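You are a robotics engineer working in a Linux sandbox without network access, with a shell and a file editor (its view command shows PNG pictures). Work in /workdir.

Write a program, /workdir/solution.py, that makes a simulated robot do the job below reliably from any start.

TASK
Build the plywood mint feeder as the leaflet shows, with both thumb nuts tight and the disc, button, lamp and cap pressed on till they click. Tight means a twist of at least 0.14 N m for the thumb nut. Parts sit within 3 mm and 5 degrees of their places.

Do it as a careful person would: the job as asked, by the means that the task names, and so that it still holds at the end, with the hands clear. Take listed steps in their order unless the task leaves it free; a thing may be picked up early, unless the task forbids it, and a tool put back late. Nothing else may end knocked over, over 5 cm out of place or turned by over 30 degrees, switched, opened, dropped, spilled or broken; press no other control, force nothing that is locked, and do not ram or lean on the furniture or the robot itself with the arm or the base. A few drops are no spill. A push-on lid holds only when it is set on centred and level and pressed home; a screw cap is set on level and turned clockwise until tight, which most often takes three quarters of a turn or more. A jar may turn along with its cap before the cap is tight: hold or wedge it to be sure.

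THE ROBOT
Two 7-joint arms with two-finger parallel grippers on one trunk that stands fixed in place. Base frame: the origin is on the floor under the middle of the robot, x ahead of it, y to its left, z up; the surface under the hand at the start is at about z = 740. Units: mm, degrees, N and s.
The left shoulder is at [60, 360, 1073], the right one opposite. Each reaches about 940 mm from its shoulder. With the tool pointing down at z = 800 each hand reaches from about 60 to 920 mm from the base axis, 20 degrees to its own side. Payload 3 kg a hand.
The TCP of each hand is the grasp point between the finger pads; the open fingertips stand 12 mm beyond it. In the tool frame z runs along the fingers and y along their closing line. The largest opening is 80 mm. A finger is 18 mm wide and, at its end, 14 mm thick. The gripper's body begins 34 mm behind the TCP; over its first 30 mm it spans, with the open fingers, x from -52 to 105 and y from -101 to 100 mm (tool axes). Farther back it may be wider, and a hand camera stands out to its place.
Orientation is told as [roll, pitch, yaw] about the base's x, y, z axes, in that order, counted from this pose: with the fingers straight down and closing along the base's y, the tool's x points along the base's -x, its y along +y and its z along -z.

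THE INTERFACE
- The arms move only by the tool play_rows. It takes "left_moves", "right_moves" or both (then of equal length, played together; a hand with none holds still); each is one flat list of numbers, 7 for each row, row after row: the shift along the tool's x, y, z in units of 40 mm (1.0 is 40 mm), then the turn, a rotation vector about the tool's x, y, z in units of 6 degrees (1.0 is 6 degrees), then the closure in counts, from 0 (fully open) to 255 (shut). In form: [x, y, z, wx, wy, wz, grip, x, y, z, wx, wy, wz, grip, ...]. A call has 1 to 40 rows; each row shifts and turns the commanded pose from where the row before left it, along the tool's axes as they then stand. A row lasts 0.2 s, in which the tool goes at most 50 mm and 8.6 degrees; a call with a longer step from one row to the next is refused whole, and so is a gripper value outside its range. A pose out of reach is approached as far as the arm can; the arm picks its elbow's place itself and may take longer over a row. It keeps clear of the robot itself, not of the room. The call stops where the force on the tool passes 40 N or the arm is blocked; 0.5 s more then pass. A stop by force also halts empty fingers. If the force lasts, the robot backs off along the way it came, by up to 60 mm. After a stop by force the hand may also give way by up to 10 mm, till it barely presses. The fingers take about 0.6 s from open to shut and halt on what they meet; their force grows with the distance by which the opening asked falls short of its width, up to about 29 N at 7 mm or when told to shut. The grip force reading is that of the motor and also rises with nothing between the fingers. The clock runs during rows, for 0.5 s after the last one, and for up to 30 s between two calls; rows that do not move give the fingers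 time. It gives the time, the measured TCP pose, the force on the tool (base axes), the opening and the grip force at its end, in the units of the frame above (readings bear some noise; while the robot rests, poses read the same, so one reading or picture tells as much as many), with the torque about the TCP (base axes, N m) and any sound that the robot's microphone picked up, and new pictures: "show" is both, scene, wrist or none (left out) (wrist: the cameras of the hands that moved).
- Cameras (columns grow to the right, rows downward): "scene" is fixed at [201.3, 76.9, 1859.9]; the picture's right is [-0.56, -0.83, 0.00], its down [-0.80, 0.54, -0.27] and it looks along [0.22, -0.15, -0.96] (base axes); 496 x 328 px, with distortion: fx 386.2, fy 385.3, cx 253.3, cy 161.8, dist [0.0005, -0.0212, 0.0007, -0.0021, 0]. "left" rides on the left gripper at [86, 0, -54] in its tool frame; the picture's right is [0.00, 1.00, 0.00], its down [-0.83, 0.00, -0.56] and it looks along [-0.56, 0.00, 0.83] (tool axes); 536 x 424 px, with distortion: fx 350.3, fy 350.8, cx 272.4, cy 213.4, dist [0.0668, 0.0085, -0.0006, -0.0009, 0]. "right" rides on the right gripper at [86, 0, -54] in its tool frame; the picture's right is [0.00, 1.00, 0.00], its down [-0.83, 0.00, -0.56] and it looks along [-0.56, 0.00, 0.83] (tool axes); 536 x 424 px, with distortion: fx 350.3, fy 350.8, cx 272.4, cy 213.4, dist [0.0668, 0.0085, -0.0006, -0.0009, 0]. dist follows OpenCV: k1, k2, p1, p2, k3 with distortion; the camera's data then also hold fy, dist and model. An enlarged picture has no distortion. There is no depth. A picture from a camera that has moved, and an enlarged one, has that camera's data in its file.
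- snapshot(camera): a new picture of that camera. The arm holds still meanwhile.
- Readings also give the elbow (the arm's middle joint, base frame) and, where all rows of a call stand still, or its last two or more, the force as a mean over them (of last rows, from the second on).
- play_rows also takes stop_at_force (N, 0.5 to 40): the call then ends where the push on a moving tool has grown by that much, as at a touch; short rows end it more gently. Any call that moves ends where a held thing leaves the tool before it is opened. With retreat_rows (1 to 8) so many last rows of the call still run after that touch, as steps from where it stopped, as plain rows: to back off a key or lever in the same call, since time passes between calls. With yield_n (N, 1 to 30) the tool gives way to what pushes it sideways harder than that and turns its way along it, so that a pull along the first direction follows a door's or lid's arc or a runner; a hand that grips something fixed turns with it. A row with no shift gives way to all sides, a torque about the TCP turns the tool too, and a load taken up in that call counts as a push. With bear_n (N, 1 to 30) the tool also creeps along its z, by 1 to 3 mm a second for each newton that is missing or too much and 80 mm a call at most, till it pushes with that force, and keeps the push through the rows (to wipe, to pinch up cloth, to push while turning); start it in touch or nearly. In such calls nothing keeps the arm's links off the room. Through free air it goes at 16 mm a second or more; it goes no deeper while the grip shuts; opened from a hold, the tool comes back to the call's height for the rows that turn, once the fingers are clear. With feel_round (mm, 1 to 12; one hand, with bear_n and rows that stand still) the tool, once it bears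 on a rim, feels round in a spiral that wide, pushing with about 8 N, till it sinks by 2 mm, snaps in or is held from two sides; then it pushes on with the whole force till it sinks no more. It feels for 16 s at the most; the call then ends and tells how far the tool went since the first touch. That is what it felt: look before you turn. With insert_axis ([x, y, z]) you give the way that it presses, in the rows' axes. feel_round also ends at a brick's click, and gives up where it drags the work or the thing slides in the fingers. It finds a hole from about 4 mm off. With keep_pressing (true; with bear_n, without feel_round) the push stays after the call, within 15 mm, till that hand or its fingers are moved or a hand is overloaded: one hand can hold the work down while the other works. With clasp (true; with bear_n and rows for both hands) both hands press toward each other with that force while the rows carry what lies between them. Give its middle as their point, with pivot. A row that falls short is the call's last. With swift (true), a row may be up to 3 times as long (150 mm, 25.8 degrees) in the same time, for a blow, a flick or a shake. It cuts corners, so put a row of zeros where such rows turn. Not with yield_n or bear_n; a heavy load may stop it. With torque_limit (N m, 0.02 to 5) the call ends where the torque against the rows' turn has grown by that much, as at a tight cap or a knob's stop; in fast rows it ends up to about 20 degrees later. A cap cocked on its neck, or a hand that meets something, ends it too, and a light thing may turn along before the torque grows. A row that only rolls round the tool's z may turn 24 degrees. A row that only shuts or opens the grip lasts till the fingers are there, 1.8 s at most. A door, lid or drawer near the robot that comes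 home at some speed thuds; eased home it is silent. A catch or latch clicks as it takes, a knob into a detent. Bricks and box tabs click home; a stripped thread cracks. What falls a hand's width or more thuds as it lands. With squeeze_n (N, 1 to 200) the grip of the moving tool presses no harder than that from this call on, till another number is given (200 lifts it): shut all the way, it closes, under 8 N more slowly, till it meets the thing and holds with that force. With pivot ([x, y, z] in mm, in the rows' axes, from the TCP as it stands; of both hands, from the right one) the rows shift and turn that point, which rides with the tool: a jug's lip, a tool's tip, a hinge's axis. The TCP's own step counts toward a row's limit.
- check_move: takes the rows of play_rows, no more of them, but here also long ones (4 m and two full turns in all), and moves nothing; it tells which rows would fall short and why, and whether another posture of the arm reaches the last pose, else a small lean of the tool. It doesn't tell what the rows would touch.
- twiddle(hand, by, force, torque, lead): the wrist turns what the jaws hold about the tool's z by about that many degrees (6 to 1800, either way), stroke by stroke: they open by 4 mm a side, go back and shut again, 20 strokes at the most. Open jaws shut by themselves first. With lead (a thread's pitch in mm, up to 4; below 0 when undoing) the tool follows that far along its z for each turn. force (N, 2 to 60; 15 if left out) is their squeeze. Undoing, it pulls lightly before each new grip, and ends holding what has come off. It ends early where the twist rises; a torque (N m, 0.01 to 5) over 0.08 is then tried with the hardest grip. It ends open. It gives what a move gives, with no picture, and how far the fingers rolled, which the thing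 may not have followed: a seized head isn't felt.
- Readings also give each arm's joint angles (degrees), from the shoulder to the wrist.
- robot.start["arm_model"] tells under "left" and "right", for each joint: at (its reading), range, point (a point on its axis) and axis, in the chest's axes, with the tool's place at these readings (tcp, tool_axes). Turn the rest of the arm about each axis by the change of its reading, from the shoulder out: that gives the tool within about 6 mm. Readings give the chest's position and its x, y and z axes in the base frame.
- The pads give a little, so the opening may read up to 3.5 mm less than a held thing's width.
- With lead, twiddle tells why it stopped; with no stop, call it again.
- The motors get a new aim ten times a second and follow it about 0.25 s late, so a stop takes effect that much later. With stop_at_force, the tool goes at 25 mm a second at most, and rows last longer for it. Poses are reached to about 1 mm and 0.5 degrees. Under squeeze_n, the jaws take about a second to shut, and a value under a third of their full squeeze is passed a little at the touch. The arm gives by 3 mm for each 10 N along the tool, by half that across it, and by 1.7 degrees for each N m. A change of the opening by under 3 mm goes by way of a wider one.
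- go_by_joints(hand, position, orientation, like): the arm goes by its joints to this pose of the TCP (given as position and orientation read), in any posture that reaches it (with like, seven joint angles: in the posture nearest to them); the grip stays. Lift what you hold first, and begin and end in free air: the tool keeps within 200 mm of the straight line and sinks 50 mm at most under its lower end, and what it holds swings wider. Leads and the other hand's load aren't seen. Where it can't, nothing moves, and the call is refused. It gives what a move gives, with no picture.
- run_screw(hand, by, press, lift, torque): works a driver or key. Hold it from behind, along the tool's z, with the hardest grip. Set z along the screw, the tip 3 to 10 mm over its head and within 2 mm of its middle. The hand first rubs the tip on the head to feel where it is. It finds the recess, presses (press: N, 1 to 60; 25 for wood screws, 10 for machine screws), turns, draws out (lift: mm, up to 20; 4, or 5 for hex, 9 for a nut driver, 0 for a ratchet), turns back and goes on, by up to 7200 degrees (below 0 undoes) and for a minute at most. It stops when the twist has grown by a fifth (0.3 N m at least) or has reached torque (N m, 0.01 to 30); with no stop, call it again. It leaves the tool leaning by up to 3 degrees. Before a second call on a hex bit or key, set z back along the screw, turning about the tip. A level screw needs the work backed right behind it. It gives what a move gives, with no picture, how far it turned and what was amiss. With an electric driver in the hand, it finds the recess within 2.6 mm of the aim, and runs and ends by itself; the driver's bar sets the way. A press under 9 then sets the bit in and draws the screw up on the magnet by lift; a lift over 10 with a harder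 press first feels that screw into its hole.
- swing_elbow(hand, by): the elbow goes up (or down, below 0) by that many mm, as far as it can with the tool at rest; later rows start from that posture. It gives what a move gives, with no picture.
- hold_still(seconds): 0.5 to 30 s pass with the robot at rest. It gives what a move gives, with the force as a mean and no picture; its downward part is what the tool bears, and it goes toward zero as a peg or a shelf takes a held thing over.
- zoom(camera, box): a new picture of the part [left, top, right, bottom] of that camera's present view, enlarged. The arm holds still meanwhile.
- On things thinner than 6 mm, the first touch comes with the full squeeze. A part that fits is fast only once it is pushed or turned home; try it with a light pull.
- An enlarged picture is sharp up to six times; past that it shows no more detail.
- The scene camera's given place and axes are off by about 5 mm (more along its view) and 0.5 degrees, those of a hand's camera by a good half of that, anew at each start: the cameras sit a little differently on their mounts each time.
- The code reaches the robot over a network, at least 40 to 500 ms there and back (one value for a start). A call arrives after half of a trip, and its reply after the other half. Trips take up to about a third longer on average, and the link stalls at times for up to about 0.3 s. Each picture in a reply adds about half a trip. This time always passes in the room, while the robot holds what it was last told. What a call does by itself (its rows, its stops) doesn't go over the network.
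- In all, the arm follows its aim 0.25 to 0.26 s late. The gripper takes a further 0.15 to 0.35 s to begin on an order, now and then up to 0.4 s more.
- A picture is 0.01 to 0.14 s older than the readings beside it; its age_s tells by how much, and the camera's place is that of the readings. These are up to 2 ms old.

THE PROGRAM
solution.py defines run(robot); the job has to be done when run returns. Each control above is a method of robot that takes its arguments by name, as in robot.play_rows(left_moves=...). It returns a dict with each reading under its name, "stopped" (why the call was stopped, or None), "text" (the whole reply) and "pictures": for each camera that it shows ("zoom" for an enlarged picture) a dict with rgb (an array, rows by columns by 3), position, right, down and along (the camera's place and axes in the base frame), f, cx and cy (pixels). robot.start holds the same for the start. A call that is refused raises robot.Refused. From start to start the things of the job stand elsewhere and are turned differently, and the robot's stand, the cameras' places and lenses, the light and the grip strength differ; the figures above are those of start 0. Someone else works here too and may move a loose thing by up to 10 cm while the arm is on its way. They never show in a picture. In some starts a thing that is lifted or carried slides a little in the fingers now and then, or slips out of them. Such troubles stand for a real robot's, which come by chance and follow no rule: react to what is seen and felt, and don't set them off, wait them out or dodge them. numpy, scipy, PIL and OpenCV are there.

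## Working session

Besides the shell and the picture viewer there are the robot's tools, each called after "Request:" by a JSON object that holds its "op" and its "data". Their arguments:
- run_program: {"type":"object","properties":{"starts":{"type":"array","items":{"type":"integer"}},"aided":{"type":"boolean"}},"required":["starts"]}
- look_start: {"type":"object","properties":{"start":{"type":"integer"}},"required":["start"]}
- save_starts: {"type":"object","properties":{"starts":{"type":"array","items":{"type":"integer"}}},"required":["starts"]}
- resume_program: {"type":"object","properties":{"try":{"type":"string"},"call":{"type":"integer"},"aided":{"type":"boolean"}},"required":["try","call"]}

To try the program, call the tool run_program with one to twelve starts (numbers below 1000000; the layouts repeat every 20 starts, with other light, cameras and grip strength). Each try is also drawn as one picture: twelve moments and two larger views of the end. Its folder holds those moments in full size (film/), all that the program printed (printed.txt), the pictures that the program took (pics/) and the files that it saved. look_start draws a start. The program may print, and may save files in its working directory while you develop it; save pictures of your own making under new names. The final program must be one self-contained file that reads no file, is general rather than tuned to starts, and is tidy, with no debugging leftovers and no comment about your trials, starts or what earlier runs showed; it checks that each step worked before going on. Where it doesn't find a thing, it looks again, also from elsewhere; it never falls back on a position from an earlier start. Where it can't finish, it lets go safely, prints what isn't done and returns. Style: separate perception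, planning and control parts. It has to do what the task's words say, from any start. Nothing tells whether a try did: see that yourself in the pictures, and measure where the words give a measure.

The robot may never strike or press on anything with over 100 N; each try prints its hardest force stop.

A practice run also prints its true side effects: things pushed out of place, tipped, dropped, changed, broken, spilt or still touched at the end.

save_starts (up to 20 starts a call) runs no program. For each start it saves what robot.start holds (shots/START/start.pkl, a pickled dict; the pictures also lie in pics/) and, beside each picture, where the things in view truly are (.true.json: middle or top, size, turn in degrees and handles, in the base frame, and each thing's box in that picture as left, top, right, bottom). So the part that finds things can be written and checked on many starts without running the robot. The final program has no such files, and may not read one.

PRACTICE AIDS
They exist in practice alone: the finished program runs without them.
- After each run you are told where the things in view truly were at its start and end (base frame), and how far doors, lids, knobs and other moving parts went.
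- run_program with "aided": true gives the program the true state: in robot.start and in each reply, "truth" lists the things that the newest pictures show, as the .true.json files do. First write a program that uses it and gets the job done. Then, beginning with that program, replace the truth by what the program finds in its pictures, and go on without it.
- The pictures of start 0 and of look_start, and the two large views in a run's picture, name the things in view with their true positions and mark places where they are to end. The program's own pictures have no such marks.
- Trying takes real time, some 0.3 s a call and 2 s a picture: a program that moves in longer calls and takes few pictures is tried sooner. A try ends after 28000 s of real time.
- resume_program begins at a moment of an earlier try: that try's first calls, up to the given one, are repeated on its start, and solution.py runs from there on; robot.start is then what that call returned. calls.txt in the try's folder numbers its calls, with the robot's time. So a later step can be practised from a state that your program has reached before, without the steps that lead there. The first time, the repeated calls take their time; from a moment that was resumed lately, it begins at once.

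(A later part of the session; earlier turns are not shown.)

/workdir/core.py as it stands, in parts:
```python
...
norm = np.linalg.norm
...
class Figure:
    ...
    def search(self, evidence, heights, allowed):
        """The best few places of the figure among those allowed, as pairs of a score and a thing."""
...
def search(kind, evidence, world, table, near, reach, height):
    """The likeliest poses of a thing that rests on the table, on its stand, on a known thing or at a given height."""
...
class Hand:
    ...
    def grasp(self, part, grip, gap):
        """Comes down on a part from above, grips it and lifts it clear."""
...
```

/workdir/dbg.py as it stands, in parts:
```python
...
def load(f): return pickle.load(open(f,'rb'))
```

```bash
cd /workdir && n=$(grep -n "carry_out(step:nut)" runs/021_start54/log.txt | head -1 | cut -d: -f1); sed -n "$n,\$p" runs/021_start54/log.txt | cut -c1-175 | sed 's/^ *//' | head -120
```

```text
> carry_out(step:nut)
#356 922s   L26 [ 337.8  639.6 1050.4] F[ 0.8  0.8 -0.1] M[-0.02  0.01  0.  ] w79.9 j7 -54    
> take(way[nut right w20 gap32 room5.3 c2.4 lean0 (602.2 91.2 869.7 y62.2 t0.0)])
#358 927s   R20 [ 629.1 -249.9  818.3] F[ 0.7 -0.2 -0.3] M[-0.01 -0.01 -0.01] w79.6 j7 13    
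= sight(nut(629.6 -249.7 741.0 y98.5 t0.0), view117, 110) -> True (629.6 -250.3 741.0 y98.7 t0.0)  cpu0.4
> grasp(nut(629.6 -250.3 741.0 y98.7 t0.0), Grip, 31.60)
#360 930s   R1 [ 628.6 -251.   808. ] F[ 0.5 -0.3 -0.1] M[ 0.   -0.02  0.  ] w31.8 j7 12 {'stop_at_force': 4}   
#361 932s   R3 [ 629.5 -251.3  772.5] F[ 0.6 -0.5  0.3] M[-0.02  0.01  0.  ] w31.8 j7 14 {'stop_at_force': 4}   
#362 934s   R2 [ 629.2 -250.2  759.2] F[-0.7 -0.1  0. ] M[ 0.04 -0.03  0.  ] w31.8 j7 15 {'stop_at_force': 5}   
#363 935s   R1 [ 629.1 -250.3  759.2] F[-0.6  0.4 -0.1] M[ 0.    0.02 -0.01] w19.6 j7 15    
#364 937s   R3 [ 629.4 -250.3  789. ] F[-0.2 -0.6 -0.5] M[ 0.02 -0.03 -0.01] w19.6 j7 14 {'stop_at_force': 12}   
> seat(right, step:nut, -150.00)
#365 942s   R17 [601.1  90.4 942.7] F[-1.2 -1.1 -1.4] M[ 0.02 -0.01  0.  ] w19.6 j7 74    
= sight_held(nut(601.2 90.9 924.4 y62.3 t0.3), view118, False) -> 0.91 (601.3 91.6 924.4 y62.6 t0.8)  cpu0.2
= sight_feeder(view119, 0.50) -> True deck(654.4 57.2 832.5 y-147.8 t0.0) belief-truth [0.36 1.14 0.07] yaw 0.2 cpu0.6
tool goal [601.78  90.69 892.35]
> insert((602.0 91.6 874.1 y62.2 t0.0), 4.20, [1], False)
#368 947s   R3 [601.1  90.5 898.6] F[-0.3  0.7 -0.2] M[-0.03 -0.02  0.03] w19.6 j7 75 {'stop_at_force': 4}   
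#369 948s   R1 [601.7  91.3 898.8] F[-0.6  0.6 -0.7] M[ 0.   -0.04 -0.01] w19.6 j7 75 {'stop_at_force': 4}   
#370 949s   R1 [602.5  90.6 899.1] F[ 0.4 -0.2 -1. ] M[-0.02  0.02  0.02] w19.6 j7 76 {'stop_at_force': 4}   
#371 951s   R7 [602.1  90.7 892.9] F[-0.2  0.2 -0.1] M[0.   0.02 0.02] w19.6 j7 76 {'stop_at_force': 4} TOUCH  
< insert True
> screw((602.0 91.6 869.3 y62.2 t0.0))
#372 953s   R5 [602.1  90.9 893.1] F[-1.3  0.9 -0.4] M[ 0.   -0.01 -0.03] w19.7 j7 -35    
#373 955s   R5 [602.5  90.5 892.6] F[ 0.6 -0.3  0.2] M[-0.01 -0.02  0.04] w19.6 j7 75 {'torque_limit': 0.08}   
#374 960s   R14 [602.1  90.7 887.7] F[-1.  -0.5  3.2] M[-0.05  0.    0.01] w19.6 j7 -148    
#375 963s   R10 [602.5  90.9 887.2] F[ 0.6 -0.2  1.6] M[ 0.   -0.07  0.01] w19.6 j7 75 {'torque_limit': 0.08}   
#376 968s   R14 [602.2  91.  887.9] F[-0.3 -0.6  2.5] M[0.03 0.04 0.01] w19.6 j7 -148    
#377 971s   R10 [602.1  91.2 887.3] F[ 0.6 -0.5  2. ] M[0.01 0.02 0.  ] w19.6 j7 75 {'torque_limit': 0.08}   
#378 976s   R14 [602.4  91.2 887.2] F[-0.4 -0.6  2.1] M[0.07 0.04 0.02] w19.6 j7 -148    
#379 979s   R10 [602.3  91.5 886.8] F[-0.4  1.2  0.5] M[0.01 0.02 0.  ] w19.6 j7 76 {'torque_limit': 0.08}   
#380 984s   R14 [602.3  91.1 887.2] F[-0.4  0.3  1.9] M[ 0.01  0.03 -0.02] w19.6 j7 -148    
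#381 987s   R10 [602.2  90.8 886.7] F[-0.5 -0.4  0.4] M[ 0.1  -0.08 -0.03] w19.6 j7 76 {'torque_limit': 0.08}   
#382 992s   R14 [602.1  91.3 888.2] F[-0.2 -0.7  2. ] M[ 0.04  0.03 -0.01] w19.6 j7 -148    
#383 995s   R10 [601.8  91.1 887.4] F[ 0.2 -1.1  2.6] M[ 0.01  0.05 -0.02] w19.6 j7 76 {'torque_limit': 0.08}   
#384 1000s   R14 [602.   90.9 887.2] F[0.4 0.2 2. ] M[-0.02 -0.03  0.01] w19.6 j7 -147    
#385 1002s   R10 [602.1  90.7 887. ] F[ 0.  -1.5  0.7] M[-0.05 -0.04 -0.02] w19.6 j7 76 {'torque_limit': 0.08}   
#386 1007s   R14 [602.3  91.7 887.6] F[ 1.  -2.2  2.3] M[-0.01 -0.01 -0.04] w19.6 j7 -148    
#387 1010s   R10 [602.5  91.5 887. ] F[-0.6 -0.4  1.9] M[ 0.03  0.07 -0.01] w19.6 j7 76 {'torque_limit': 0.08}   
#388 1015s   R14 [601.4  91.4 886.9] F[ 0.6 -1.   0.2] M[ 0.1   0.03 -0.02] w19.6 j7 -148    
#389 1018s   R10 [602.1  91.3 886.4] F[ 0.  -0.7  0.3] M[-0.01  0.01 -0.06] w19.6 j7 76 {'torque_limit': 0.08}   
#390 1022s   R14 [602.3  91.6 887.8] F[-0.4 -0.2  2.1] M[0.01 0.01 0.03] w19.6 j7 -148    
#391 1025s   R10 [601.7  91.1 887.2] F[ 0.3 -0.4  1.7] M[0.01 0.04 0.02] w19.2 j7 -14 {'torque_limit': 0.08} TOUCH  
#392 1027s   R4 [602.6  91.  888.1] F[0.  0.1 1.9] M[ 0.01  0.   -0.01] w19.2 j7 -14    
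#393 1028s   R1 [602.7  91.1 888.1] F[-0.9 -1.   4.2] M[-0.02  0.05 -0.05] w19.2 j7 -14 {'stop_at_force': 5}   
#394 1035s   R40 [603.1  91.9 887.8] F[-0.6  1.2 -0.3] M[0.03 0.02 0.  ] w19.2 j7 4 {'torque_limit': 0.22} TOUCH  
#395 1036s   R15 [603.   91.9 887.8] F[-0.2 -0.1 -0.6] M[ 0.03 -0.01  0.  ] w19.2 j7 5 {'torque_limit': 0.17600000000000002} TOUCH  
< screw True
> release()
#396 1037s   R1 [603.   91.9 887.8] F[0.3 0.4 0.6] M[ 0.01  0.   -0.02] w26.9 j7 5    
#397 1040s   R6 [603.6  91.6 948.5] F[-0.5 -0.1  0.1] M[ 0.05 -0.03 -0.01] w26.9 j7 3    
= sight_feeder(view120, 0.50) -> True deck(653.9 56.8 832.7 y-148.4 t0.0) belief-truth [-0.12  0.82  0.28] yaw -0.4 cpu0.8
= sight_fitted(nut(601.9 91.8 869.5 y61.6 t0.0), view120) -> True (602.0 91.6 869.5 y61.5 t0.0)  cpu0.1
> carry_out(step:nut)
> make_way([1], step:nut)
= relocations(Scene, nut(641.2 -322.3 750.8 y-51.8 t90.0), step:nut, [28]) -> [46]  cpu3.6
= relocations(Scene, nut(641.2 -322.3 750.8 y-51.8 t90.0), step:nut, [28]) -> [46]  cpu3.7
> relocate(way[nut right w20 gap32 room8.0 c9.6 lean30 (570.0 -370.0 742.5 y-150.0 t14.0)])
> take(way[nut right w20 gap32 room8.0 c9.6 lean30 (570.0 -370.0 742.5 y-150.0 t14.0)])
#400 1054s   R18 [ 631.8 -330.8  818.3] F[ 0.5  0.4 -1.1] M[-0.01 -0.02 -0.03] w79.9 j7 -48    
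= sight(nut(641.2 -322.3 750.8 y-51.8 t90.0), view121, 110) -> True (640.3 -323.4 750.8 y-51.5 t90.0)  cpu0.4
> grasp(nut(640.3 -323.4 750.8 y-51.5 t90.0), Grip, 31.60)
#402 1057s   R2 [ 629.8 -331.3  807.9] F[-0.2  0.   0.3] M[ 0.02 -0.02 -0.02] w31.5 j7 -48 {'stop_at_force': 4}   
#403 1059s   R3 [ 630.8 -331.8  777.3] F[ 0.2 -0.4  0.9] M[-0.03  0.   -0.01] w31.5 j7 -49 {'stop_at_force': 4}   
#404 1060s   R1 [ 629.2 -331.7  778.5] F[-0.6 -0.3  0.1] M[-0.01  0.    0.05] w31.5 j7 -49 {'stop_at_force': 4}   
#405 1062s   R3 [ 629.7 -331.7  758.2] F[0.1 0.3 0.7] M[ 0.    0.01 -0.01] w31.5 j7 -50 {'stop_at_force': 5}   
#406 1064s   R1 [ 629.6 -331.9  758.2] F[ 0.3 -0.5  0.1] M[ 0.03 -0.01  0.  ] w18.6 j7 -50    
#407 1066s   R3 [ 629.  -332.2  787.8] F[-0.5  0.6 -0.6] M[ 0.    0.01 -0.01] w18.6 j7 -49 {'stop_at_force': 12}   
> set_down(right, (570.0 -370.0 742.5 y-150.0 t14.0))
#408 1073s   R31 [ 571.7 -373.6  811.6] F[ 0.6 -0.1 -0.4] M[-0.01  0.   -0.01] w18.6 j7 29    
= sight_held(nut(569.7 -369.8 797.5 y-150.0 t13.8), view122, False) -> 0.76 (569.9 -369.4 797.0 y-150.6 t14.9)  cpu0.5
tool goal [ 571.7  -374.45  757.33]
> insert((570.0 -370.0 742.5 y-150.0 t14.0), 12, [1])
#410 1077s   R3 [ 571.3 -375.3  771.5] F[ 0.4 -0.8 -0.1] M[-0.01 -0.01  0.02] w18.6 j7 27 {'stop_at_force': 4}   
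#411 1078s   R1 [ 572.4 -374.2  771.5] F[-0.3  0.9  0.1] M[0.02 0.02 0.  ] w18.6 j7 27 {'stop_at_force': 4}   
#412 1079s   R1 [ 571.4 -374.2  772.8] F[-0.5 -0.3 -0.2] M[ 0.01 -0.01 -0.06] w18.6 j7 27 {'stop_at_force': 4}   
#413 1082s   R11 [ 572.2 -374.2  756.9] F[-0.7 -0.7  0.5] M[ 0.01  0.   -0.04] w18.6 j7 26 {'stop_at_force': 4} TOUCH  
< insert True
> release()
#414 1083s   R1 [ 572.2 -374.2  756.9] F[ 0.4 -0.4 -0.5] M[ 0.04 -0.01  0.  ] w27.0 j7 26    
#415 1085s   R6 [ 572.1 -373.9  817.2] F[0.  0.2 0.1] M[0.02 0.03 0.01] w27.0 j7 29    
> take(way[nut right w20 gap32 room8.0 c2.1 lean0 (661.6 -5.3 869.5 y61.6 t0.0)])
#417 1091s   R19 [ 570.  -370.6  818.1] F[-0.6  0.2 -0.1] M[ 0.   -0.04 -0.03] w80.0 j7 18    
= sight(nut(570.0 -370.0 741.0 y-150.0 t0.0), view123, 110) -> True (569.2 -368.7 741.0 y-151.0 t0.0)  cpu0.3
> grasp(nut(569.2 -368.7 741.0 y-151.0 t0.0), Grip, 31.60)
#419 1094s   R1 [ 568.  -369.8  809.1] F[-0.1 -0.6  0. ] M[-0.02 -0.03  0.  ] w32.1 j7 19 {'stop_at_force': 4}   
#420 1096s   R3 [ 569.1 -368.5  771.6] F[-1.   0.8 -0.4] M[0.02 0.01 0.  ] w32.1 j7 20 {'stop_at_force': 4}   
#421 1097s   R2 [ 569.2 -369.   757.9] F[ 0.5  0.3 -0.8] M[0.   0.   0.02] w32.1 j7 20 {'stop_at_force': 5}   
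#422 1099s   R1 [ 569.1 -369.   758.1] F[ 0.2 -0.4 -0.5] M[-0.01 -0.01  0.  ] w19.1 j7 20    
#423 1101s   R3 [ 569.3 -368.5  789.4] F[-0.2 -1.5  0.7] M[ 0.01 -0.01 -0.02] w19.1 j7 20 {'stop_at_force': 12}   
> seat(right, step:nut, -150.00)
#424 1108s   R33 [660.5  -6.1 943.3] F[-1.1  1.1 -0.8] M[-0.02  0.04  0.01] w19.1 j7 -149    
= sight_held(nut(660.8 -4.9 926.2 y61.5 t0.6), view124, False) -> 0.90 (660.9 -5.5 926.1 y61.6 t0.5)  cpu0.2
= sight_feeder(view125, 0.50) -> True deck(654.4 56.9 832.7 y-148.3 t0.0) belief-truth [0.41 0.93 0.34] yaw -0.3 cpu0.7
tool goal [662.09  -5.39 891.46]
> insert((662.2 -5.2 874.3 y61.7 t0.0), 4.20, [1], False)
#427 1113s   R3 [661.5  -5.1 898.1] F[ 0.6  0.4 -0.5] M[ 0.01 -0.02  0.  ] w19.1 j7 -148 {'stop_at_force': 4}   
#428 1114s   R1 [662.6  -5.4 899.1] F[ 0.  -0.3 -1. ] M[-0.01  0.01  0.  ] w19.1 j7 -149 {'stop_at_force': 4}   
#429 1115s   R1 [661.8  -6.  897.8] F[ 0.   0.2 -1.2] M[0.03 0.02 0.  ] w19.1 j7 -148 {'stop_at_force': 4}   
#430 1118s   R6 [662.   -6.  891.9] F[ 1.3 -1.8  0.5] M[ 0.04 -0.01  0.01] w19.1 j7 -148 {'stop_at_force': 4} TOUCH  
< insert True
> screw((662.2 -5.2 869.5 y61.7 t0.0))
#431 1120s   R10 [662.   -5.1 892.1] F[-0.6 -0.5 -0.6] M[ 0.06 -0.02 -0.05] w19.1 j7 72 {'torque_limit': 0.08}   
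#432 1126s   R14 [661.7  -6.2 888.5] F[0.5 1.3 2.9] M[-0.06  0.    0.02] w19.1 j7 -148    
#433 1128s   R10 [661.3  -7.3 887.9] F[ 0.6 -0.3  3.2] M[ 0.01  0.01 -0.02] w19.1 j7 72 {'torque_limit': 0.08}   
#434 1133s   R14 [661.9  -6.3 887.4] F[ 0.6 -0.1  0. ] M[0.   0.   0.02] w19.1 j7 -148    
#435 1136s   R10 [661.3  -7.1 886.9] F[ 0.3  0.7 -0.4] M[-0.06 -0.02 -0.03] w19.1 j7 72 {'torque_limit': 0.08}   
#436 1141s   R14 [662.2  -6.4 888.2] F[-0.2 -0.6  2.9] M[-0.03  0.06  0.  ] w19.1 j7 -148    
#437 1144s   R10 [662.2  -6.1 887.7] F[0.1 0.1 2.9] M[-0.01 -0.05 -0.02] w19.1 j7 73 {'torque_limit': 0.08}   
#438 1149s   R14 [662.   -6.6 887.2] F[0.4 0.4 0.4] M[-0.04  0.    0.03] w19.1 j7 -148    
#439 1152s   R10 [661.9  -6.8 886.6] F[0.3 0.  0.3] M[ 0.01  0.02 -0.01] w19.1 j7 72 {'torque_limit': 0.08}   
#440 1156s   R14 [662.   -6.5 887.5] F[0.1 0.  2.1] M[0.03 0.04 0.01] w19.1 j7 -148    
#441 1159s   R10 [661.9  -6.8 887. ] F[ 0.3  1.  -0.6] M[ 0.12 -0.07  0.  ] w19.1 j7 73 {'torque_limit': 0.08}   
#442 1164s   R14 [661.6  -6.9 887.6] F[ 0.1 -0.4  2.2] M[-0.02  0.   -0.03] w19.1 j7 -148    
#443 1167s   R10 [662.3  -6.7 887.2] F[ 1.1 -2.3 -0.4] M[-0.02 -0.01  0.02] w19.1 j7 73 {'torque_limit': 0.08}   
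#444 1172s   R14 [661.8  -6.4 887.5] F[0.7 0.3 0.2] M[0.   0.01 0.02] w19.1 j7 -148    
#445 1175s   R10 [661.7  -6.5 886.8] F[-0.4 -0.1 -0.1] M[-0.04  0.04  0.01] w19.1 j7 72 {'torque_limit': 0.08}   
#446 1180s   R14 [661.2  -6.3 888.2] F[-0.5 -1.2  2. ] M[0.   0.   0.02] w19.1 j7 -148    
#447 1183s   R10 [662.1  -6.6 887.7] F[ 0.1 -0.4  1.3] M[ 0.02  0.   -0.05] w19.1 j7 72 {'torque_limit': 0.08} TOUCH  
#448 1186s   R8 [662.2  -6.6 888.3] F[0.6 0.3 2.1] M[-0.02 -0.04  0.  ] w19.2 j7 -16    
```

```bash
cd /workdir && n=$(grep -n "#448 " runs/021_start54/log.txt | head -1 | cut -d: -f1); sed -n "$n,\$p" runs/021_start54/log.txt | cut -c1-175 | sed 's/^ *//' | head -24; grep -h "torque_limit': 0.22\|torque_limit': 0.176" runs/021_start*/log.txt | cut -c1-150 | sed 's/^ *//'; grep -n -B4 "do not close on the" runs/021_start{44,54}/log.txt | cut -c1-170 | sed 's/runs.021_start//'
```

```text
#448 1186s   R8 [662.2  -6.6 888.3] F[0.6 0.3 2.1] M[-0.02 -0.04  0.  ] w19.2 j7 -16    
#449 1188s   R1 [662.3  -6.5 888.3] F[-1.5 -1.3  3.4] M[-0.02 -0.01  0.  ] w19.2 j7 -16 {'stop_at_force': 5}   
#450 1200s   R40 [661.9  -6.3 886.6] F[ 1.2 -0.1  3.6] M[-0.05 -0.03  0.11] w19.5 j7 39 {'torque_limit': 0.22}   
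#451 1204s   R13 [662.4  -6.3 887.1] F[0.1 1.2 2.2] M[-0.01  0.01  0.04] w19.3 j7 -160    
#452 1206s   R10 [662.   -6.7 886.6] F[ 0.4 -0.6 -0.2] M[0.05 0.   0.  ] w19.0 j7 -138 {'torque_limit': 0.08} TOUCH  
#453 1208s   R4 [662.4  -6.5 888.8] F[0.2 0.3 2.8] M[-0.02  0.    0.02] w18.8 j7 -138    
#454 1210s   R1 [662.5  -6.4 888.8] F[-0.5 -0.5  4.9] M[-0.05  0.03  0.01] w18.8 j7 -138 {'stop_at_force': 5}   
#455 1220s   R40 [662.6  -6.7 886.6] F[-1.  -0.9  2.1] M[-0.02  0.01  0.14] w18.8 j7 -83 {'torque_limit': 0.22}   
#456 1224s   R8 [661.8  -6.8 886.9] F[-0.5  0.6  1.3] M[0.03 0.01 0.04] w18.9 j7 -172    
< screw False
! carry_out Failure a thumb nut does not come tight
> withdraw()
> let_go(left)
> let_go(right)
> release()
#457 1225s   R1 [661.8  -6.8 886.9] F[-0.1 -0.3  0. ] M[0.01 0.02 0.01] w27.3 j7 -172    
#458 1228s   R6 [661.8  -6.6 946.4] F[ 0.2 -0.1 -0.4] M[ 0.   -0.04 -0.01] w27.3 j7 -173    
#459 1235s   R31 [ 337.5 -639.7 1049. ] F[ 0.1  0.4 -0.1] M[ 0.01 -0.04  0.01] w79.9 j7 -52    
#369 869s   R40 [462.8 -15.3 887.3] F[ 0.1  0.  -0.6] M[-0.07  0.08 -0.01] w18.9 j7 -10 {'torque_limit': 0.22} TOUCH  
#370 871s   R15 [463.  -15.2 887.3] F[ 0.  -0.8  1.8] M[-0.03  0.01  0.  ] w18.9 j7 -9 {'torque_limit': 0.17600000000000002} TOUCH  
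#411 977s   R40 [577.2 -15.4 886.6] F[-0.2  0.2  0.5] M[ 0.02 -0.05  0.01] w18.4 j7 -23 {'torque_limit': 0.22} TOUCH  
#412 978s   R15 [576.9 -15.2 886.6] F[-0.6  0.4  0.1] M[ 0.01 -0.04 -0.02] w18.4 j7 -22 {'torque_limit': 0.17600000000000002} TOUCH  
#460 1075s   R40 [362.1 -66.4 887. ] F[-0.8 -0.1  0.5] M[-0.05  0.03 -0.07] w19.1 j7 -52 {'torque_limit': 0.22} TOUCH  
#461 1076s   R15 [361.9 -66.3 887. ] F[-0.8  0.9 -0.2] M[-0.02  0.    0.05] w19.1 j7 -51 {'torque_limit': 0.17600000000000002} TOUCH  
#527 1248s   R40 [478.7 -61.2 886.9] F[ 0.4 -0.1  1.3] M[ 0.01 -0.07  0.01] w18.5 j7 3 {'torque_limit': 0.22} TOUCH  
#528 1249s   R15 [478.3 -61.2 886.9] F[ 0.8  0.1 -0.2] M[0.02 0.03 0.05] w18.5 j7 4 {'torque_limit': 0.17600000000000002} TOUCH  
#402 867s   L40 [407.   48.8 886.5] F[-0.3 -0.6  0. ] M[-0.02 -0.02  0.02] w18.8 j7 -53 {'torque_limit': 0.22} TOUCH  
#403 868s   L15 [406.9  48.9 886.5] F[-0.2  0.3 -0.1] M[-0.02  0.02 -0.03] w18.8 j7 -54 {'torque_limit': 0.17600000000000002} TOUCH  
#465 1040s   L40 [520.3  48.7 886.6] F[-0.4 -0.3  0. ] M[-0.02 -0.01 -0.01] w18.3 j7 -39 {'torque_limit': 0.22} TOUCH  
#466 1041s   L15 [520.3  48.8 886.6] F[0.4 0.4 0.1] M[-0.04 -0.02 -0.02] w18.3 j7 -40 {'torque_limit': 0.17600000000000002} TOUCH  
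#350 809s   R40 [362.1 -56.8 885.6] F[-0.6 -0.3 -0.5] M[-0.02  0.02  0.  ] w18.5 j7 -5 {'torque_limit': 0.22} TOUCH  
#351 810s   R15 [361.9 -56.6 885.6] F[-0.6  1.2  1. ] M[0.02 0.03 0.01] w18.5 j7 -4 {'torque_limit': 0.17600000000000002} TOUCH  
#391 919s   R40 [475.3 -54.7 885.1] F[0.9 0.6 0.8] M[-0.03  0.03 -0.01] w18.8 j7 -63 {'torque_limit': 0.22} TOUCH  
#392 920s   R15 [475.2 -54.8 885.1] F[-0.1 -0.2  1. ] M[-0.01  0.04 -0.01] w18.8 j7 -62 {'torque_limit': 0.17600000000000002} TOUCH  
#394 1035s   R40 [603.1  91.9 887.8] F[-0.6  1.2 -0.3] M[0.03 0.02 0.  ] w19.2 j7 4 {'torque_limit': 0.22} TOUCH  
#395 1036s   R15 [603.   91.9 887.8] F[-0.2 -0.1 -0.6] M[ 0.03 -0.01  0.  ] w19.2 j7 5 {'torque_limit': 0.17600000000000002} TOUCH  
#450 1200s   R40 [661.9  -6.3 886.6] F[ 1.2 -0.1  3.6] M[-0.05 -0.03  0.11] w19.5 j7 39 {'torque_limit': 0.22}   
#455 1220s   R40 [662.6  -6.7 886.6] F[-1.  -0.9  2.1] M[-0.02  0.01  0.14] w18.8 j7 -83 {'torque_limit': 0.22}   
44/log.txt-544-      #301 728s   R3 [ 564.  -257.8  790.4] F[ 0.3 -0.3  1.4] M[-0.04  0.02  0.02] w28.3 j7 -5 {'stop_at_force': 4}   
44/log.txt-545-      #302 729s   R1 [ 562.9 -258.8  789.3] F[-0.2 -0.3  0.1] M[-0.01  0.   -0.01] w28.3 j7 -6 {'stop_at_force': 4}   
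44/log.txt-546-      #303 731s   R2 [ 561.6 -259.2  775.8] F[ 0.8  0.9 -0.2] M[-0.01 -0.02  0.  ] w28.3 j7 -4 {'stop_at_force': 5}   
44/log.txt-547-      #304 732s   R1 [ 560.8 -259.3  775.8] F[0.4 0.3 0.5] M[0.01 0.01 0.  ] w0.0 j7 -4    
44/log.txt:548:    ! grasp Setback the fingers do not close on the button as they should
44/log.txt:549:  ! take Setback the fingers do not close on the button as they should
--
54/log.txt-150-      #53 275s   L2 [834.2 383.  812.4] F[-0.8 -0.2  1.1] M[0. 0. 0.] w64.2 j7 57 {'stop_at_force': 4}   
54/log.txt-151-      #54 277s   L3 [833.1 382.4 778.2] F[-0.3 -0.3  0. ] M[-0.02  0.03 -0.01] w64.2 j7 57 {'stop_at_force': 4}   
54/log.txt-152-      #55 278s   L2 [833.6 383.  762.7] F[-0.8 -0.2  0.2] M[0.02 0.02 0.06] w64.2 j7 57 {'stop_at_force': 5}   
54/log.txt-153-      #56 280s   L1 [833.4 383.4 762.2] F[-0.3  0.3 -0.6] M[0.02 0.01 0.04] w0.2 j7 57    
54/log.txt:154:    ! grasp Setback the fingers do not close on the dish as they should
54/log.txt:155:  ! take Setback the fingers do not close on the dish as they should
```

```bash
cd /workdir && cat > sl.py <<'E'
import re,glob,sys,numpy as np
for f in sorted(sum([glob.glob('runs/%s_start*/log.txt'%r) for r in sys.argv[1:]],[])):
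    out=[];n=0;t0=0;t=0;first=False
    for l in open(f):
        m=re.search(r'#\d+ (\d+)s',l)
        if m: t=int(m.group(1))
        if "'stop_at_force': 12" in l and ' 3 [' not in l and first=='grasp': t0=t;first='held'
        if '> grasp(' in l: n+=1;first='grasp'
        m=re.search(r'sight_held\((\w+)\(([-\d. ]+) y\S+ t(\S+)\).*-> ([\d.]+) \(([-\d. ]+) y\S+ t([\d.]+)\)',l)
        if m:
            a=np.array(m.group(2).split(),float);b=np.array(m.group(5).split(),float)
            if np.linalg.norm(a-b)>2.5 or float(m.group(4))<.55 or abs(float(m.group(3))-float(m.group(6)))>3: out.append('%d:%s d%s q%s t%s'%(n,m.group(1),np.round(b-a,1),m.group(4),m.group(6)))
        m=re.search(r'! (\w+) Setback the (\w+) has left',l)
        if m and first: out.append('%d:DROP %s +%ds'%(n,m.group(2),t-t0));first=False
    print(f[5:16],n,' | '.join(out))
E
python3 sl.py 017 018 019 020 021
```

```text
018_start40 3 
018_start43 2 
020_start40 23 1:DROP cap +6s | 13:button d[ 1.  -0.6  0.2] q0.74 t3.3
020_start43 18 5:board d[ 0.4 -0.5  0.7] q0.77 t4.1 | 15:lamp d[-1.1 -2.1  3.9] q0.85 t5.0 | 16:lamp d[ 0.2 -2.7  3.1] q0.88 t5.5
020_start47 24 3:DROP dish +3s | 14:button d[ 1.7 -0.1 -0.1] q0.83 t3.4 | 15:lamp d[0.5 0.1 0.7] q0.73 t5.2
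020_start50 27 9:brace d[-0.2 -3.  -0.2] q0.99 t0.8 | 13:button d[ 1.7  1.4 -1.1] q0.73 t3.4 | 15:lamp d[0.5 0.5 0. ] q0.72 t3.9
021_start41 21 6:brace d[ 0.2 -3.2  0. ] q0.96 t0.3
021_start44 25 1:DROP dish +4s | 7:brace d[0.  2.6 0. ] q0.94 t0.6 | 11:DROP servo +0s | 20:bridge d[ 0.7 -0.4 -4.6] q0.99 t0.2
021_start45 23 12:lamp d[ 0.  -1.   2.4] q0.59 t1.1 | 13:lamp d[ 0.  -0.2 -3. ] q0.82 t0.2 | 20:DROP nut +0s
021_start46 3 3:DROP board +10s
021_start48 9 5:board d[ 0.  -0.1 -2.7] q0.70 t2.8 | 8:brace d[ 0.9 -2.6  0. ] q0.93 t0.2 | 9:DROP brace +3s
021_start49 22 1:spacer d[-3.2  0.5  0. ] q0.21 t0.4 | 1:spacer d[-4.1  1.7 -0.1] q0.25 t0.2 | 1:spacer d[-4.3  1.8 -0.1] q0.26 t0.3 | 1:spacer d[-3.   0.4 -0.1] q0.19 t0.4 | 10:wall d[-0.2  0.1 -8.3] q0.90 t0.6 | 16:DROP servo +3s
021_start52 20 6:brace d[-0.1  2.8  0. ] q0.79 t0.5 | 7:brace d[-0.1  3.4  0. ] q0.98 t0.6
021_start54 21 2:dish d[0.4 0.  0. ] q0.41 t0.7 | 12:deck d[ 2.2  4.7 -0.7] q0.92 t1.3
```

```bash
cd /workdir && cat src/a_geometry.py src/c_perception.py; python3 - <<'E'
import pickle
d=pickle.load(open('/workdir/runs/021_start48/v070.pkl','rb'));print(d['truth'][:2])
E
```

```text
"""Builds the plywood mint feeder of the leaflet with a two-armed robot.

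The file has five parts: geometry, models of the parts, perception, planning and control,
followed by the steps of the leaflet.  Units are mm, degrees and N.  A pose is a 4 x 4 matrix.
"""
import functools
import itertools

import cv2
import numpy as np
from scipy.optimize import least_squares
from scipy.spatial import ConvexHull, cKDTree
from scipy.spatial.transform import Rotation

# ======================================================================================
# Geometry
# ======================================================================================

inv = np.linalg.inv
norm = np.linalg.norm
UP = np.array([0.0, 0.0, 1.0])


def pose(x=0.0, y=0.0, z=0.0, yaw=0.0, pitch=0.0, roll=0.0):
    T = np.eye(4)
    T[:3, :3] = Rotation.from_euler("xyz", [roll, pitch, yaw], degrees=True).as_matrix()
    T[:3, 3] = x, y, z
    return T


def frame(origin, axes):
    T = np.eye(4)
    T[:3, :3] = Rotation.from_matrix(axes).as_matrix()
    T[:3, 3] = origin
    return T


def twist(v):
    """The pose made of a shift and a rotation vector."""
    T = np.eye(4)
    T[:3, :3] = Rotation.from_rotvec(v[3:6], degrees=True).as_matrix()
    T[:3, 3] = v[:3]
    return T


def untwist(T):
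    return np.r_[T[:3, 3], Rotation.from_matrix(T[:3, :3]).as_rotvec(degrees=True)]


def apply(T, points):
    return np.asarray(points) @ T[:3, :3].T + T[:3, 3]


def shifted(T, by):
    T = T.copy()
    T[:3, 3] += by
    return T


def unit(v):
    return v / np.maximum(norm(v, axis=-1, keepdims=True), 1e-9)


def wrap(angle, period=360.0):
    return (angle + period / 2) % period - period / 2


def yaw_of(T):
    return np.degrees(np.arctan2(T[1, 0], T[0, 0]))


def tilt_of(T):
    return np.degrees(np.arccos(np.clip(T[2, 2], -1, 1)))


def circle(diameter, x=0.0, y=0.0):
    n = int(np.clip(9 * np.sqrt(diameter / 2), 12, 64))
    a = np.arange(n) * 2 * np.pi / n
    r = diameter / 2 * (1 + (np.pi / n) ** 2 / 3)
    return np.c_[x + r * np.cos(a), y + r * np.sin(a)]


def box(length, width, x=0.0, y=0.0, corner=0.0):
    points = []
    for k, (sx, sy) in enumerate([(1, 1), (-1, 1), (-1, -1), (1, -1)]):
        for a in np.radians(90 * k + (np.arange(5) * 22.5 if corner else np.zeros(1))):
            points.append([x + sx * (length / 2 - corner) + corner * np.cos(a),
                           y + sy * (width / 2 - corner) + corner * np.sin(a)])
    return np.array(points)


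def mirrored(half):
    """The outline whose right half, from the bottom to the top, is given."""
    half = np.array(half, float)
    return np.vstack([half, half[::-1] * [-1, 1]])


class Solid:
    """A prism: an outline with holes, drawn out from low to high along z of its own frame."""

    def __init__(self, outline, low, high, face, side=None, holes=(), at=np.eye(4), exact=True):
        self.low, self.high, self.at, self.exact = low, high, at, exact
        self.face, self.side = face, side or face
        self.loops = [outline] + [hole[::-1] for hole in holes]
        self.start = np.vstack(self.loops)
        run = np.vstack([np.roll(loop, -1, 0) - loop for loop in self.loops])
        self.length = norm(run, axis=1)
        self.along = unit(run)
        self.normal = self.along[:, ::-1] * [1, -1]
        first = np.cumsum([0] + [len(loop) for loop in self.loops])
        self.before = np.concatenate([np.roll(np.arange(a, b), 1) for a, b in zip(first, first[1:])])
        self.crease = (self.along * self.along[self.before]).sum(1) < 0.8
        self.bounds = np.array([[*outline.min(0), low], [*outline.max(0), high]])

    def cast(self, origin, rays, limit):
        """Which rays hit before their limit, how far away, on which normal, and whether on a side."""
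        rays = np.where(abs(rays) < 1e-7, 1e-7, rays)
        a, b = (self.bounds[0] - origin) / rays, (self.bounds[1] - origin) / rays
        near, far = np.minimum(a, b), np.maximum(a, b)
        enter, leave = near.max(1), far.min(1)
        index = np.flatnonzero((enter < leave) & (leave > 0) & (enter < limit))
        flat = rays[index, :2].astype(np.float32)
        near, far = near[index, 2:], far[index, 2:]
        slope = flat @ np.float32(self.normal.T)
        slope[slope == 0] = 1e-9
        offset = self.start - origin[:2]
        t = np.float32((offset * self.normal).sum(1)) / slope
        s = t * (flat @ np.float32(self.along.T)) - np.float32((offset * self.along).sum(1))
        crosses = (s >= 0) & (s < self.length)
        beyond = crosses & (t > near)
        on_face = (beyond.sum(1) % 2 == 1) & (near[:, 0] > 0)
        t = np.where(beyond & (slope < 0) & (t < far) & (t > 0), t, np.inf)
        wall = t.argmin(1)
        depth = np.where(on_face, near[:, 0], t.min(1))
        normal = np.c_[self.normal[wall] * ~on_face[:, None], -np.sign(rays[index, 2]) * on_face]
        hit = depth < limit[index]
        return index[hit], depth[hit], normal[hit], ~on_face[hit]

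    def rim(self, step):
        """Evenly spaced points of the loops, and the wall on which each lies."""
        ends = np.cumsum(self.length)
        s = np.arange(step / 2, ends[-1], step) if ends[-1] > step else np.zeros(1)
        wall = np.searchsorted(ends, s)
        return self.start[wall] + self.along[wall] * (s - ends[wall] + self.length[wall])[:, None], wall

    def edges(self, eye, step):
        """Points and directions of the edges and outlines that face an eye."""
        facing = ((eye[:2] - self.start) * self.normal).sum(1) > 0
        xy, wall = self.rim(step)
        points, directions = [], []
        for z, open_to_eye in ((self.low, eye[2] < self.low), (self.high, eye[2] > self.high)):
            keep = facing[wall] | open_to_eye
            points.append(np.c_[xy, np.full(len(xy), z)][keep])
            directions.append(np.c_[self.along[wall], np.zeros(len(xy))][keep])
        upright = self.start[(facing != facing[self.before]) | (facing & self.crease)]
        for z in np.arange(self.low + step / 2, self.high - step / 4, step):
            points.append(np.c_[upright, np.full(len(upright), z)])
            directions.append(np.tile(UP, (len(upright), 1)))
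        return np.vstack(points), np.vstack(directions)

    def surface(self, step):
        """Points all over the surface, their normals, and whether they lie on a side."""
        low, high = self.bounds
        xs, ys, zs = (np.linspace(a, b, 2 * max(1, round((b - a) / step)) + 1)[1::2] for a, b in zip(low, high))
        grid = np.array(list(itertools.product(xs, ys)))
        grid = grid[self.holds(np.c_[grid, np.full(len(grid), zs[0])])]
        xy, wall = self.rim(step)
        points = [np.c_[grid, np.full(len(grid), z)] for z in (self.low, self.high)]
        normals = [np.tile(sign * UP, (len(grid), 1)) for sign in (-1, 1)]
        points += [np.c_[xy, np.full(len(xy), z)] for z in zs]
        normals += [np.c_[self.normal[wall], np.zeros(len(xy))]] * len(zs)
        points = np.vstack(points)
        return points, np.vstack(normals), np.arange(len(points)) >= 2 * len(grid)

    def areas(self, side):
        """The share of the surface that each point of the surface stands for."""
        face = (self.start * self.normal).sum(1) @ self.length
        return np.where(side, self.length.sum() * (self.high - self.low) / max(side.sum(), 1), face / max((~side).sum(), 1))

    def holds(self, points):
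        offset = points[:, None, :2] - self.start
        run = self.along * self.length[:, None]
        spans = (offset[..., 1] > 0) != (offset[..., 1] > run[:, 1])
        crossings = spans & (((offset * self.normal).sum(2) < 0) == (run[:, 1] > 0))
        return (crossings.sum(1) % 2 == 1) & (points[:, 2] > self.low) & (points[:, 2] < self.high)

    def cloud(self, step):
        """Points on the surface and on its rims."""
        xy = np.vstack([self.rim(step / 2)[0], self.start[self.crease]])
        return np.vstack([self.surface(step)[0]] + [np.c_[xy, np.full(len(xy), z)] for z in (self.low, self.high)])


# ======================================================================================
# Perception: pictures, edge fitting and camera calibration
# ======================================================================================

DOWN = np.diag([-1.0, 1.0, -1.0, 1.0])
MOUNT = np.array([86.0, 0.0, -54.0])
ALBEDO = np.array([colour for colour, _ in COLOURS.values()], np.float32)
UPRIGHT = np.array([share for _, share in COLOURS.values()])


def shaded(material, level):
    """The colours of surfaces whose normals point upward by so much."""
    return ALBEDO[material] * (UPRIGHT[material] + (1 - UPRIGHT[material]) * np.clip(level, 0, 1))[:, None]


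def tool_pose(reply, side):
    roll, pitch, yaw = reply[side + "_orientation"]
    return pose(*reply[side + "_position"], yaw, pitch, roll) @ DOWN


def picture_pose(picture):
    return frame(picture["position"], np.c_[picture["right"], picture["down"], picture["along"]])


class Camera:
    """A hand camera: its mount as told, and what calibration adds to it."""

    def __init__(self, start, side):
        self.lens = start["pictures"][side]
        tool = tool_pose(start, side)
        seen = inv(tool) @ picture_pose(self.lens)
        self.mount = frame(MOUNT, seen[:3, :3])
        self.offset = tool[:3, :3] @ (seen[:3, 3] - self.mount[:3, 3])
        self.error = np.zeros(6)
        self.gain = np.ones(3)


class View:
    """A picture without distortion, together with the hand that took it."""

    def __init__(self, picture, camera, width):
        self.camera, self.width = camera, width
        self.focus = np.array([picture["f"], picture.get("fy", picture["f"])])
        self.centre = np.array([picture["cx"], picture["cy"]])
        self.raw = np.float32(picture["rgb"])
        self.size = np.array(self.raw.shape[1::-1])
        if "dist" in picture:
            dist, corner = np.array(picture["dist"]), norm(self.size / 2 / self.focus)
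            given = np.vstack([np.c_[np.diag(self.focus), self.centre], UP])
            self.focus = self.focus * max(1, 1 + 0.8 * dist[0] * corner ** 2 + 0.8 * dist[1] * corner ** 4)
            wanted = np.vstack([np.c_[np.diag(self.focus), self.centre], UP])
            maps = cv2.initUndistortRectifyMap(given, dist, None, wanted, tuple(self.size), cv2.CV_32FC1)
            self.raw = cv2.remap(self.raw, *maps, cv2.INTER_CUBIC, borderMode=cv2.BORDER_REPLICATE)
        self.smooth = cv2.GaussianBlur(self.raw, (0, 0), 0.8)
        self.told = shifted(picture_pose(picture), -camera.offset)
        self.tool = self.told @ inv(camera.mount)

    @property
    def T(self):
        return self.told @ twist(self.camera.error)

    def project(self, points):
        local = apply(inv(self.T), points)
        return local[..., :2] / np.maximum(local[..., 2:], 1e-3) * self.focus + self.centre

    def rays(self, pixels):
        """Rays of unit depth."""
        return np.c_[(pixels - self.centre) / self.focus, np.ones(len(pixels))] @ self.T[:3, :3].T

    def inside(self, pixels, margin=0.0):
        return ((pixels >= margin) & (pixels <= self.size - 1 - margin)).all(-1)

    def colours(self, pixels):
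        pixels = np.float32(pixels)
        return self.camera.gain * cv2.remap(self.smooth, pixels[..., 0], pixels[..., 1], cv2.INTER_LINEAR,
                                            borderMode=cv2.BORDER_REPLICATE)

    def render(self, pixels, things):
        """Depth, material, colour and index of the thing that the models show at these pixels."""
        eye, rays = self.T[:3, 3], self.rays(pixels)
        depth = np.full(len(rays), 1e4)
        material = np.zeros(len(rays), int)
        level = np.ones(len(rays))
        owner = np.full(len(rays), -1)
        directions = unit(rays)
        for k, thing in enumerate([*things, hand_model(self.tool, self.width)]):
            to = thing.T[:3, 3] - eye
            near = np.flatnonzero(to @ to - (directions @ to) ** 2 < thing.radius ** 2)
            for solid in thing.solids if len(near) else ():
                T = thing.T @ solid.at
                index, far, normal, side = solid.cast(apply(inv(T), eye), rays[near] @ T[:3, :3], depth[near])
                index = near[index]
                depth[index], owner[index], level[index] = far, k, normal @ T[2, :3]
                material[index] = np.where(side, MATERIAL[solid.side], MATERIAL[solid.face])
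        return depth, material, shaded(material, level), owner


class Edges:
    """The edges that a thing should show in a view, and how the picture responds across each."""

    STEP = 0.5

    def __init__(self, view, thing, others, reach):
        self.view = view
        eye = view.T[:3, 3]
        scale = view.focus[0] / norm(thing.T[:3, 3] - eye)
        points, directions = [], []
        for solid in thing.solids:
            if solid.exact:
                step = max(4 / scale, thing.radius / 60)
                p, d = solid.edges(apply(inv(thing.T @ solid.at), eye), step)
                points.append(apply(solid.at, p))
                directions.append(d @ solid.at[:3, :3].T)
        points, directions = np.vstack(points), np.vstack(directions)
        world = apply(thing.T, points)
        pixels = view.project(world)
        along = view.project(apply(thing.T, points + 0.1 * directions)) - pixels
        keep = view.inside(pixels, 4) & (norm(along, axis=1) > 0.015 * scale)
        points, world, pixels, across = points[keep], world[keep], pixels[keep], unit(along[keep])[:, ::-1] * [1, -1]
        depth = apply(inv(view.T), world)[:, 2]
        sides = np.vstack([pixels + k * across for k in (-1.3, 1.3, -0.2, 0.2)])
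        far, material, colour, _ = (a.reshape(4, len(pixels), *a.shape[1:])
                                    for a in view.render(sides, [thing, *others]))
        weights, contrast = self.telling_colour(colour[0], colour[1])
        keep = ((far[2:].max(0) > depth - 0.7) & (far[2:].min(0) < depth + 0.7 + 2 / scale)
                & (material != MATERIAL["hand"]).all(0) & (contrast > 1.6))
        self.points, self.pixels, self.across = points[keep], pixels[keep], across[keep]
        self.materials = material[:2, keep].T
        self.weight = np.minimum(contrast[keep] / 6, 1)
        self.scale = view.focus[0] / depth[keep]
        self.half = int(min(reach * scale + 3, 120) / self.STEP)
        self.response = self.respond(weights[keep]) if keep.any() else np.zeros((0, 2 * self.half + 1))

    @staticmethod
    def telling_colour(first, second):
        """The mix of channels that tells two colours apart whatever the shade, and how well it does."""
        spread = 16 * np.eye(3) + sum(0.04 * c[:, :, None] * c[:, None] + 0.001 * (c ** 2)[:, :, None] * np.eye(3)
                                      for c in (first, second))
        weights = np.linalg.solve(spread, (second - first)[..., None])[..., 0]
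        contrast = (weights * (second - first)).sum(1)
        return weights / np.maximum(contrast, 1e-6)[:, None], np.sqrt(contrast)

    def respond(self, weights):
        s = np.arange(-self.half - 2, self.half + 3) * self.STEP
        line = self.pixels[:, None] + self.across[:, None] * s[:, None]
        profile = (self.view.colours(line) * weights[:, None]).sum(2)
        return (profile[:, 4:] - profile[:, :-4]) * self.view.inside(line[:, 2:-2], 1)

    def offsets(self, T):
        """How far across each edge the model moves if the thing is at T, in pixels."""
        return ((self.view.project(apply(T, self.points)) - self.pixels) * self.across).sum(1)

    def support(self, offsets, blur):
        """How well the picture shows edges at each row of offsets."""
        peaks = np.float32(np.clip(self.response / 0.3, 0, 1.5) ** 0.7)
        width = blur * np.median(self.scale) / self.STEP
        if width > 0.7:
            peaks = cv2.dilate(peaks, np.ones((1, 2 * int(width / 2) + 1)))
            peaks = cv2.GaussianBlur(peaks, (2 * int(2 * width) + 1, 1), width / 1.5)
        column = np.clip(np.rint(offsets / self.STEP).astype(int) + self.half, 0, 2 * self.half)
        return peaks[np.arange(len(peaks)), column] @ self.weight

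    def nearest(self, offsets, window):
        """The offsets of the edges found within a window round those given, and how clear each is, from 0 to 1."""
        s = (np.arange(2 * self.half + 1) - self.half) * self.STEP
        r = self.response
        peak = np.zeros(r.shape, bool)
        peak[:, 1:-1] = (r[:, 1:-1] >= r[:, :-2]) & (r[:, 1:-1] > r[:, 2:]) & (r[:, 1:-1] > 0.09)
        away = (s - offsets[:, None]) / window[:, None]
        merit = np.where(peak & (abs(away) < 1), r * (1 - 0.6 * away ** 2), 0)
        row, k = np.arange(len(r)), np.clip(merit.argmax(1), 1, len(s) - 2)
        a, b, c = r[row, k - 1], r[row, k], r[row, k + 1]
        between = np.clip(0.5 * (a - c) / np.minimum(a - 2 * b + c, -1e-6), -1, 1)
        return s[k] + self.STEP * between, np.minimum(b / 0.22, 1) * (merit.max(1) > 0)


def fit(thing, views, others, spread, about=None):
    """Moves a thing to where its edges are seen and returns the share of them that were found.

    The spread tells how far it may be off in the six directions of the frame called about.
    """
    spread = np.maximum(np.array(spread, float), 1e-3)
    about = frame(thing.T[:3, 3], np.eye(3)) if about is None else about
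    local = inv(about) @ thing.T
    lever = np.r_[1, 1, 1, np.radians([thing.radius + norm(local[:3, 3])] * 3)]
    chance = np.random.default_rng(0)
    x, quality = np.zeros(6), 0.0
    doubt = min(2.5 * norm(spread * lever), 30.0)

    def placed(v):
        return about @ twist(v) @ local

    for reach in [r for r in (doubt, doubt / 2, doubt / 5) if r > 1.2] + [1.2, 0.6]:
        thing.T = placed(x)
        sets = [e for e in (Edges(view, thing, others, reach) for view in views) if len(e.points) > 4]
        if not sets:
            return 0.0
        slopes = [np.stack([e.offsets(placed(x + 0.01 * d)) * 100 for d in np.eye(6)], 1) for e in sets]
        step = np.zeros(6)
        for share in (1, 0.4, 0.15) if reach > 0.6 else ():
            tries = step + chance.normal(size=(700, 6)) * spread * share * min(1.2, 2 * reach / doubt)
            tries[0] = step
            merit = sum(e.support(tries @ J.T, reach * share / 8) for e, J in zip(sets, slopes))
            merit = merit / sum(e.weight.sum() for e in sets) - 0.006 * (((x + tries) / spread) ** 2).sum(1)
            step = tries[merit.argmax()]
        for window in (0.6, 0.4, 0.3):
            A, b = np.diag(spread ** -2), -x / spread ** 2
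            found = 0.0
            for e, J in zip(sets, slopes):
                limit = np.maximum(window * e.scale, 1.5 + window)
                seen, clear = e.nearest(J @ step, limit)
                noise = np.maximum(0.05 * e.scale, 0.35)
                w = e.weight * clear / (noise ** 2 + (seen - J @ step) ** 2) * min(0.3, 60 / len(J))
                A, b = A + J.T @ (J * w[:, None]), b + J.T @ (seen * w)
                found += e.weight @ (clear * (abs(seen - J @ step) < np.maximum(0.3 * e.scale, 1.0)))
            step = np.linalg.solve(A, b)
        x = x + step
        quality = found / sum(e.weight.sum() for e in sets)
    thing.T = placed(x)
    return quality


def calibrate(sightings, world):
    """Finds the cameras' errors together with the poses of level things that they saw from several sides."""
    cameras = list({view.camera: 0 for _, view in sightings})
    things = list({thing: 0 for thing, _ in sightings})
    poses = [thing.T for thing in things]
    x = np.r_[np.ravel([camera.error for camera in cameras]), np.zeros(4 * len(things))]
    prior = np.r_[np.tile([4, 4, 8, 0.4, 0.4, 0.4], len(cameras)), np.tile([20, 20, 10, 20], len(things))]

    def misfit(v):
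        for k, camera in enumerate(cameras):
            camera.error = v[6 * k:6 * k + 6]
        for thing, T, (dx, dy, dz, turn) in zip(things, poses, v[6 * len(cameras):].reshape(-1, 4)):
            thing.T = shifted(T, (dx, dy, dz)) @ pose(yaw=turn)
        return np.concatenate([((e.offsets(thing.T) - seen) * e.weight * clear)[clear > 0]
                               for thing, e, seen, clear in matches] + [v / prior])

    for alone in (True, False):
        matches = []
        for thing, view in sightings:
            copy, others = Thing(thing.kind, thing.T), [other for other in world if other is not thing]
            if not alone or fit(copy, [view], others, (3, 3, 4, 0.3, 0.3, 1)) > 0.4:
                e = Edges(view, copy, others, 0.6)
                matches.append((thing, e, *e.nearest(np.zeros(len(e.points)), np.maximum(0.4 * e.scale, 1.5))))
        x = least_squares(misfit, x, loss="soft_l1", f_scale=0.3, x_scale=prior).x
    return np.median(abs(misfit(x)))Traceback (most recent call last):
  File "<stdin>", line 2, in <module>
FileNotFoundError: [Errno 2] No such file or directory: '/workdir/runs/021_start48/v070.pkl'
```

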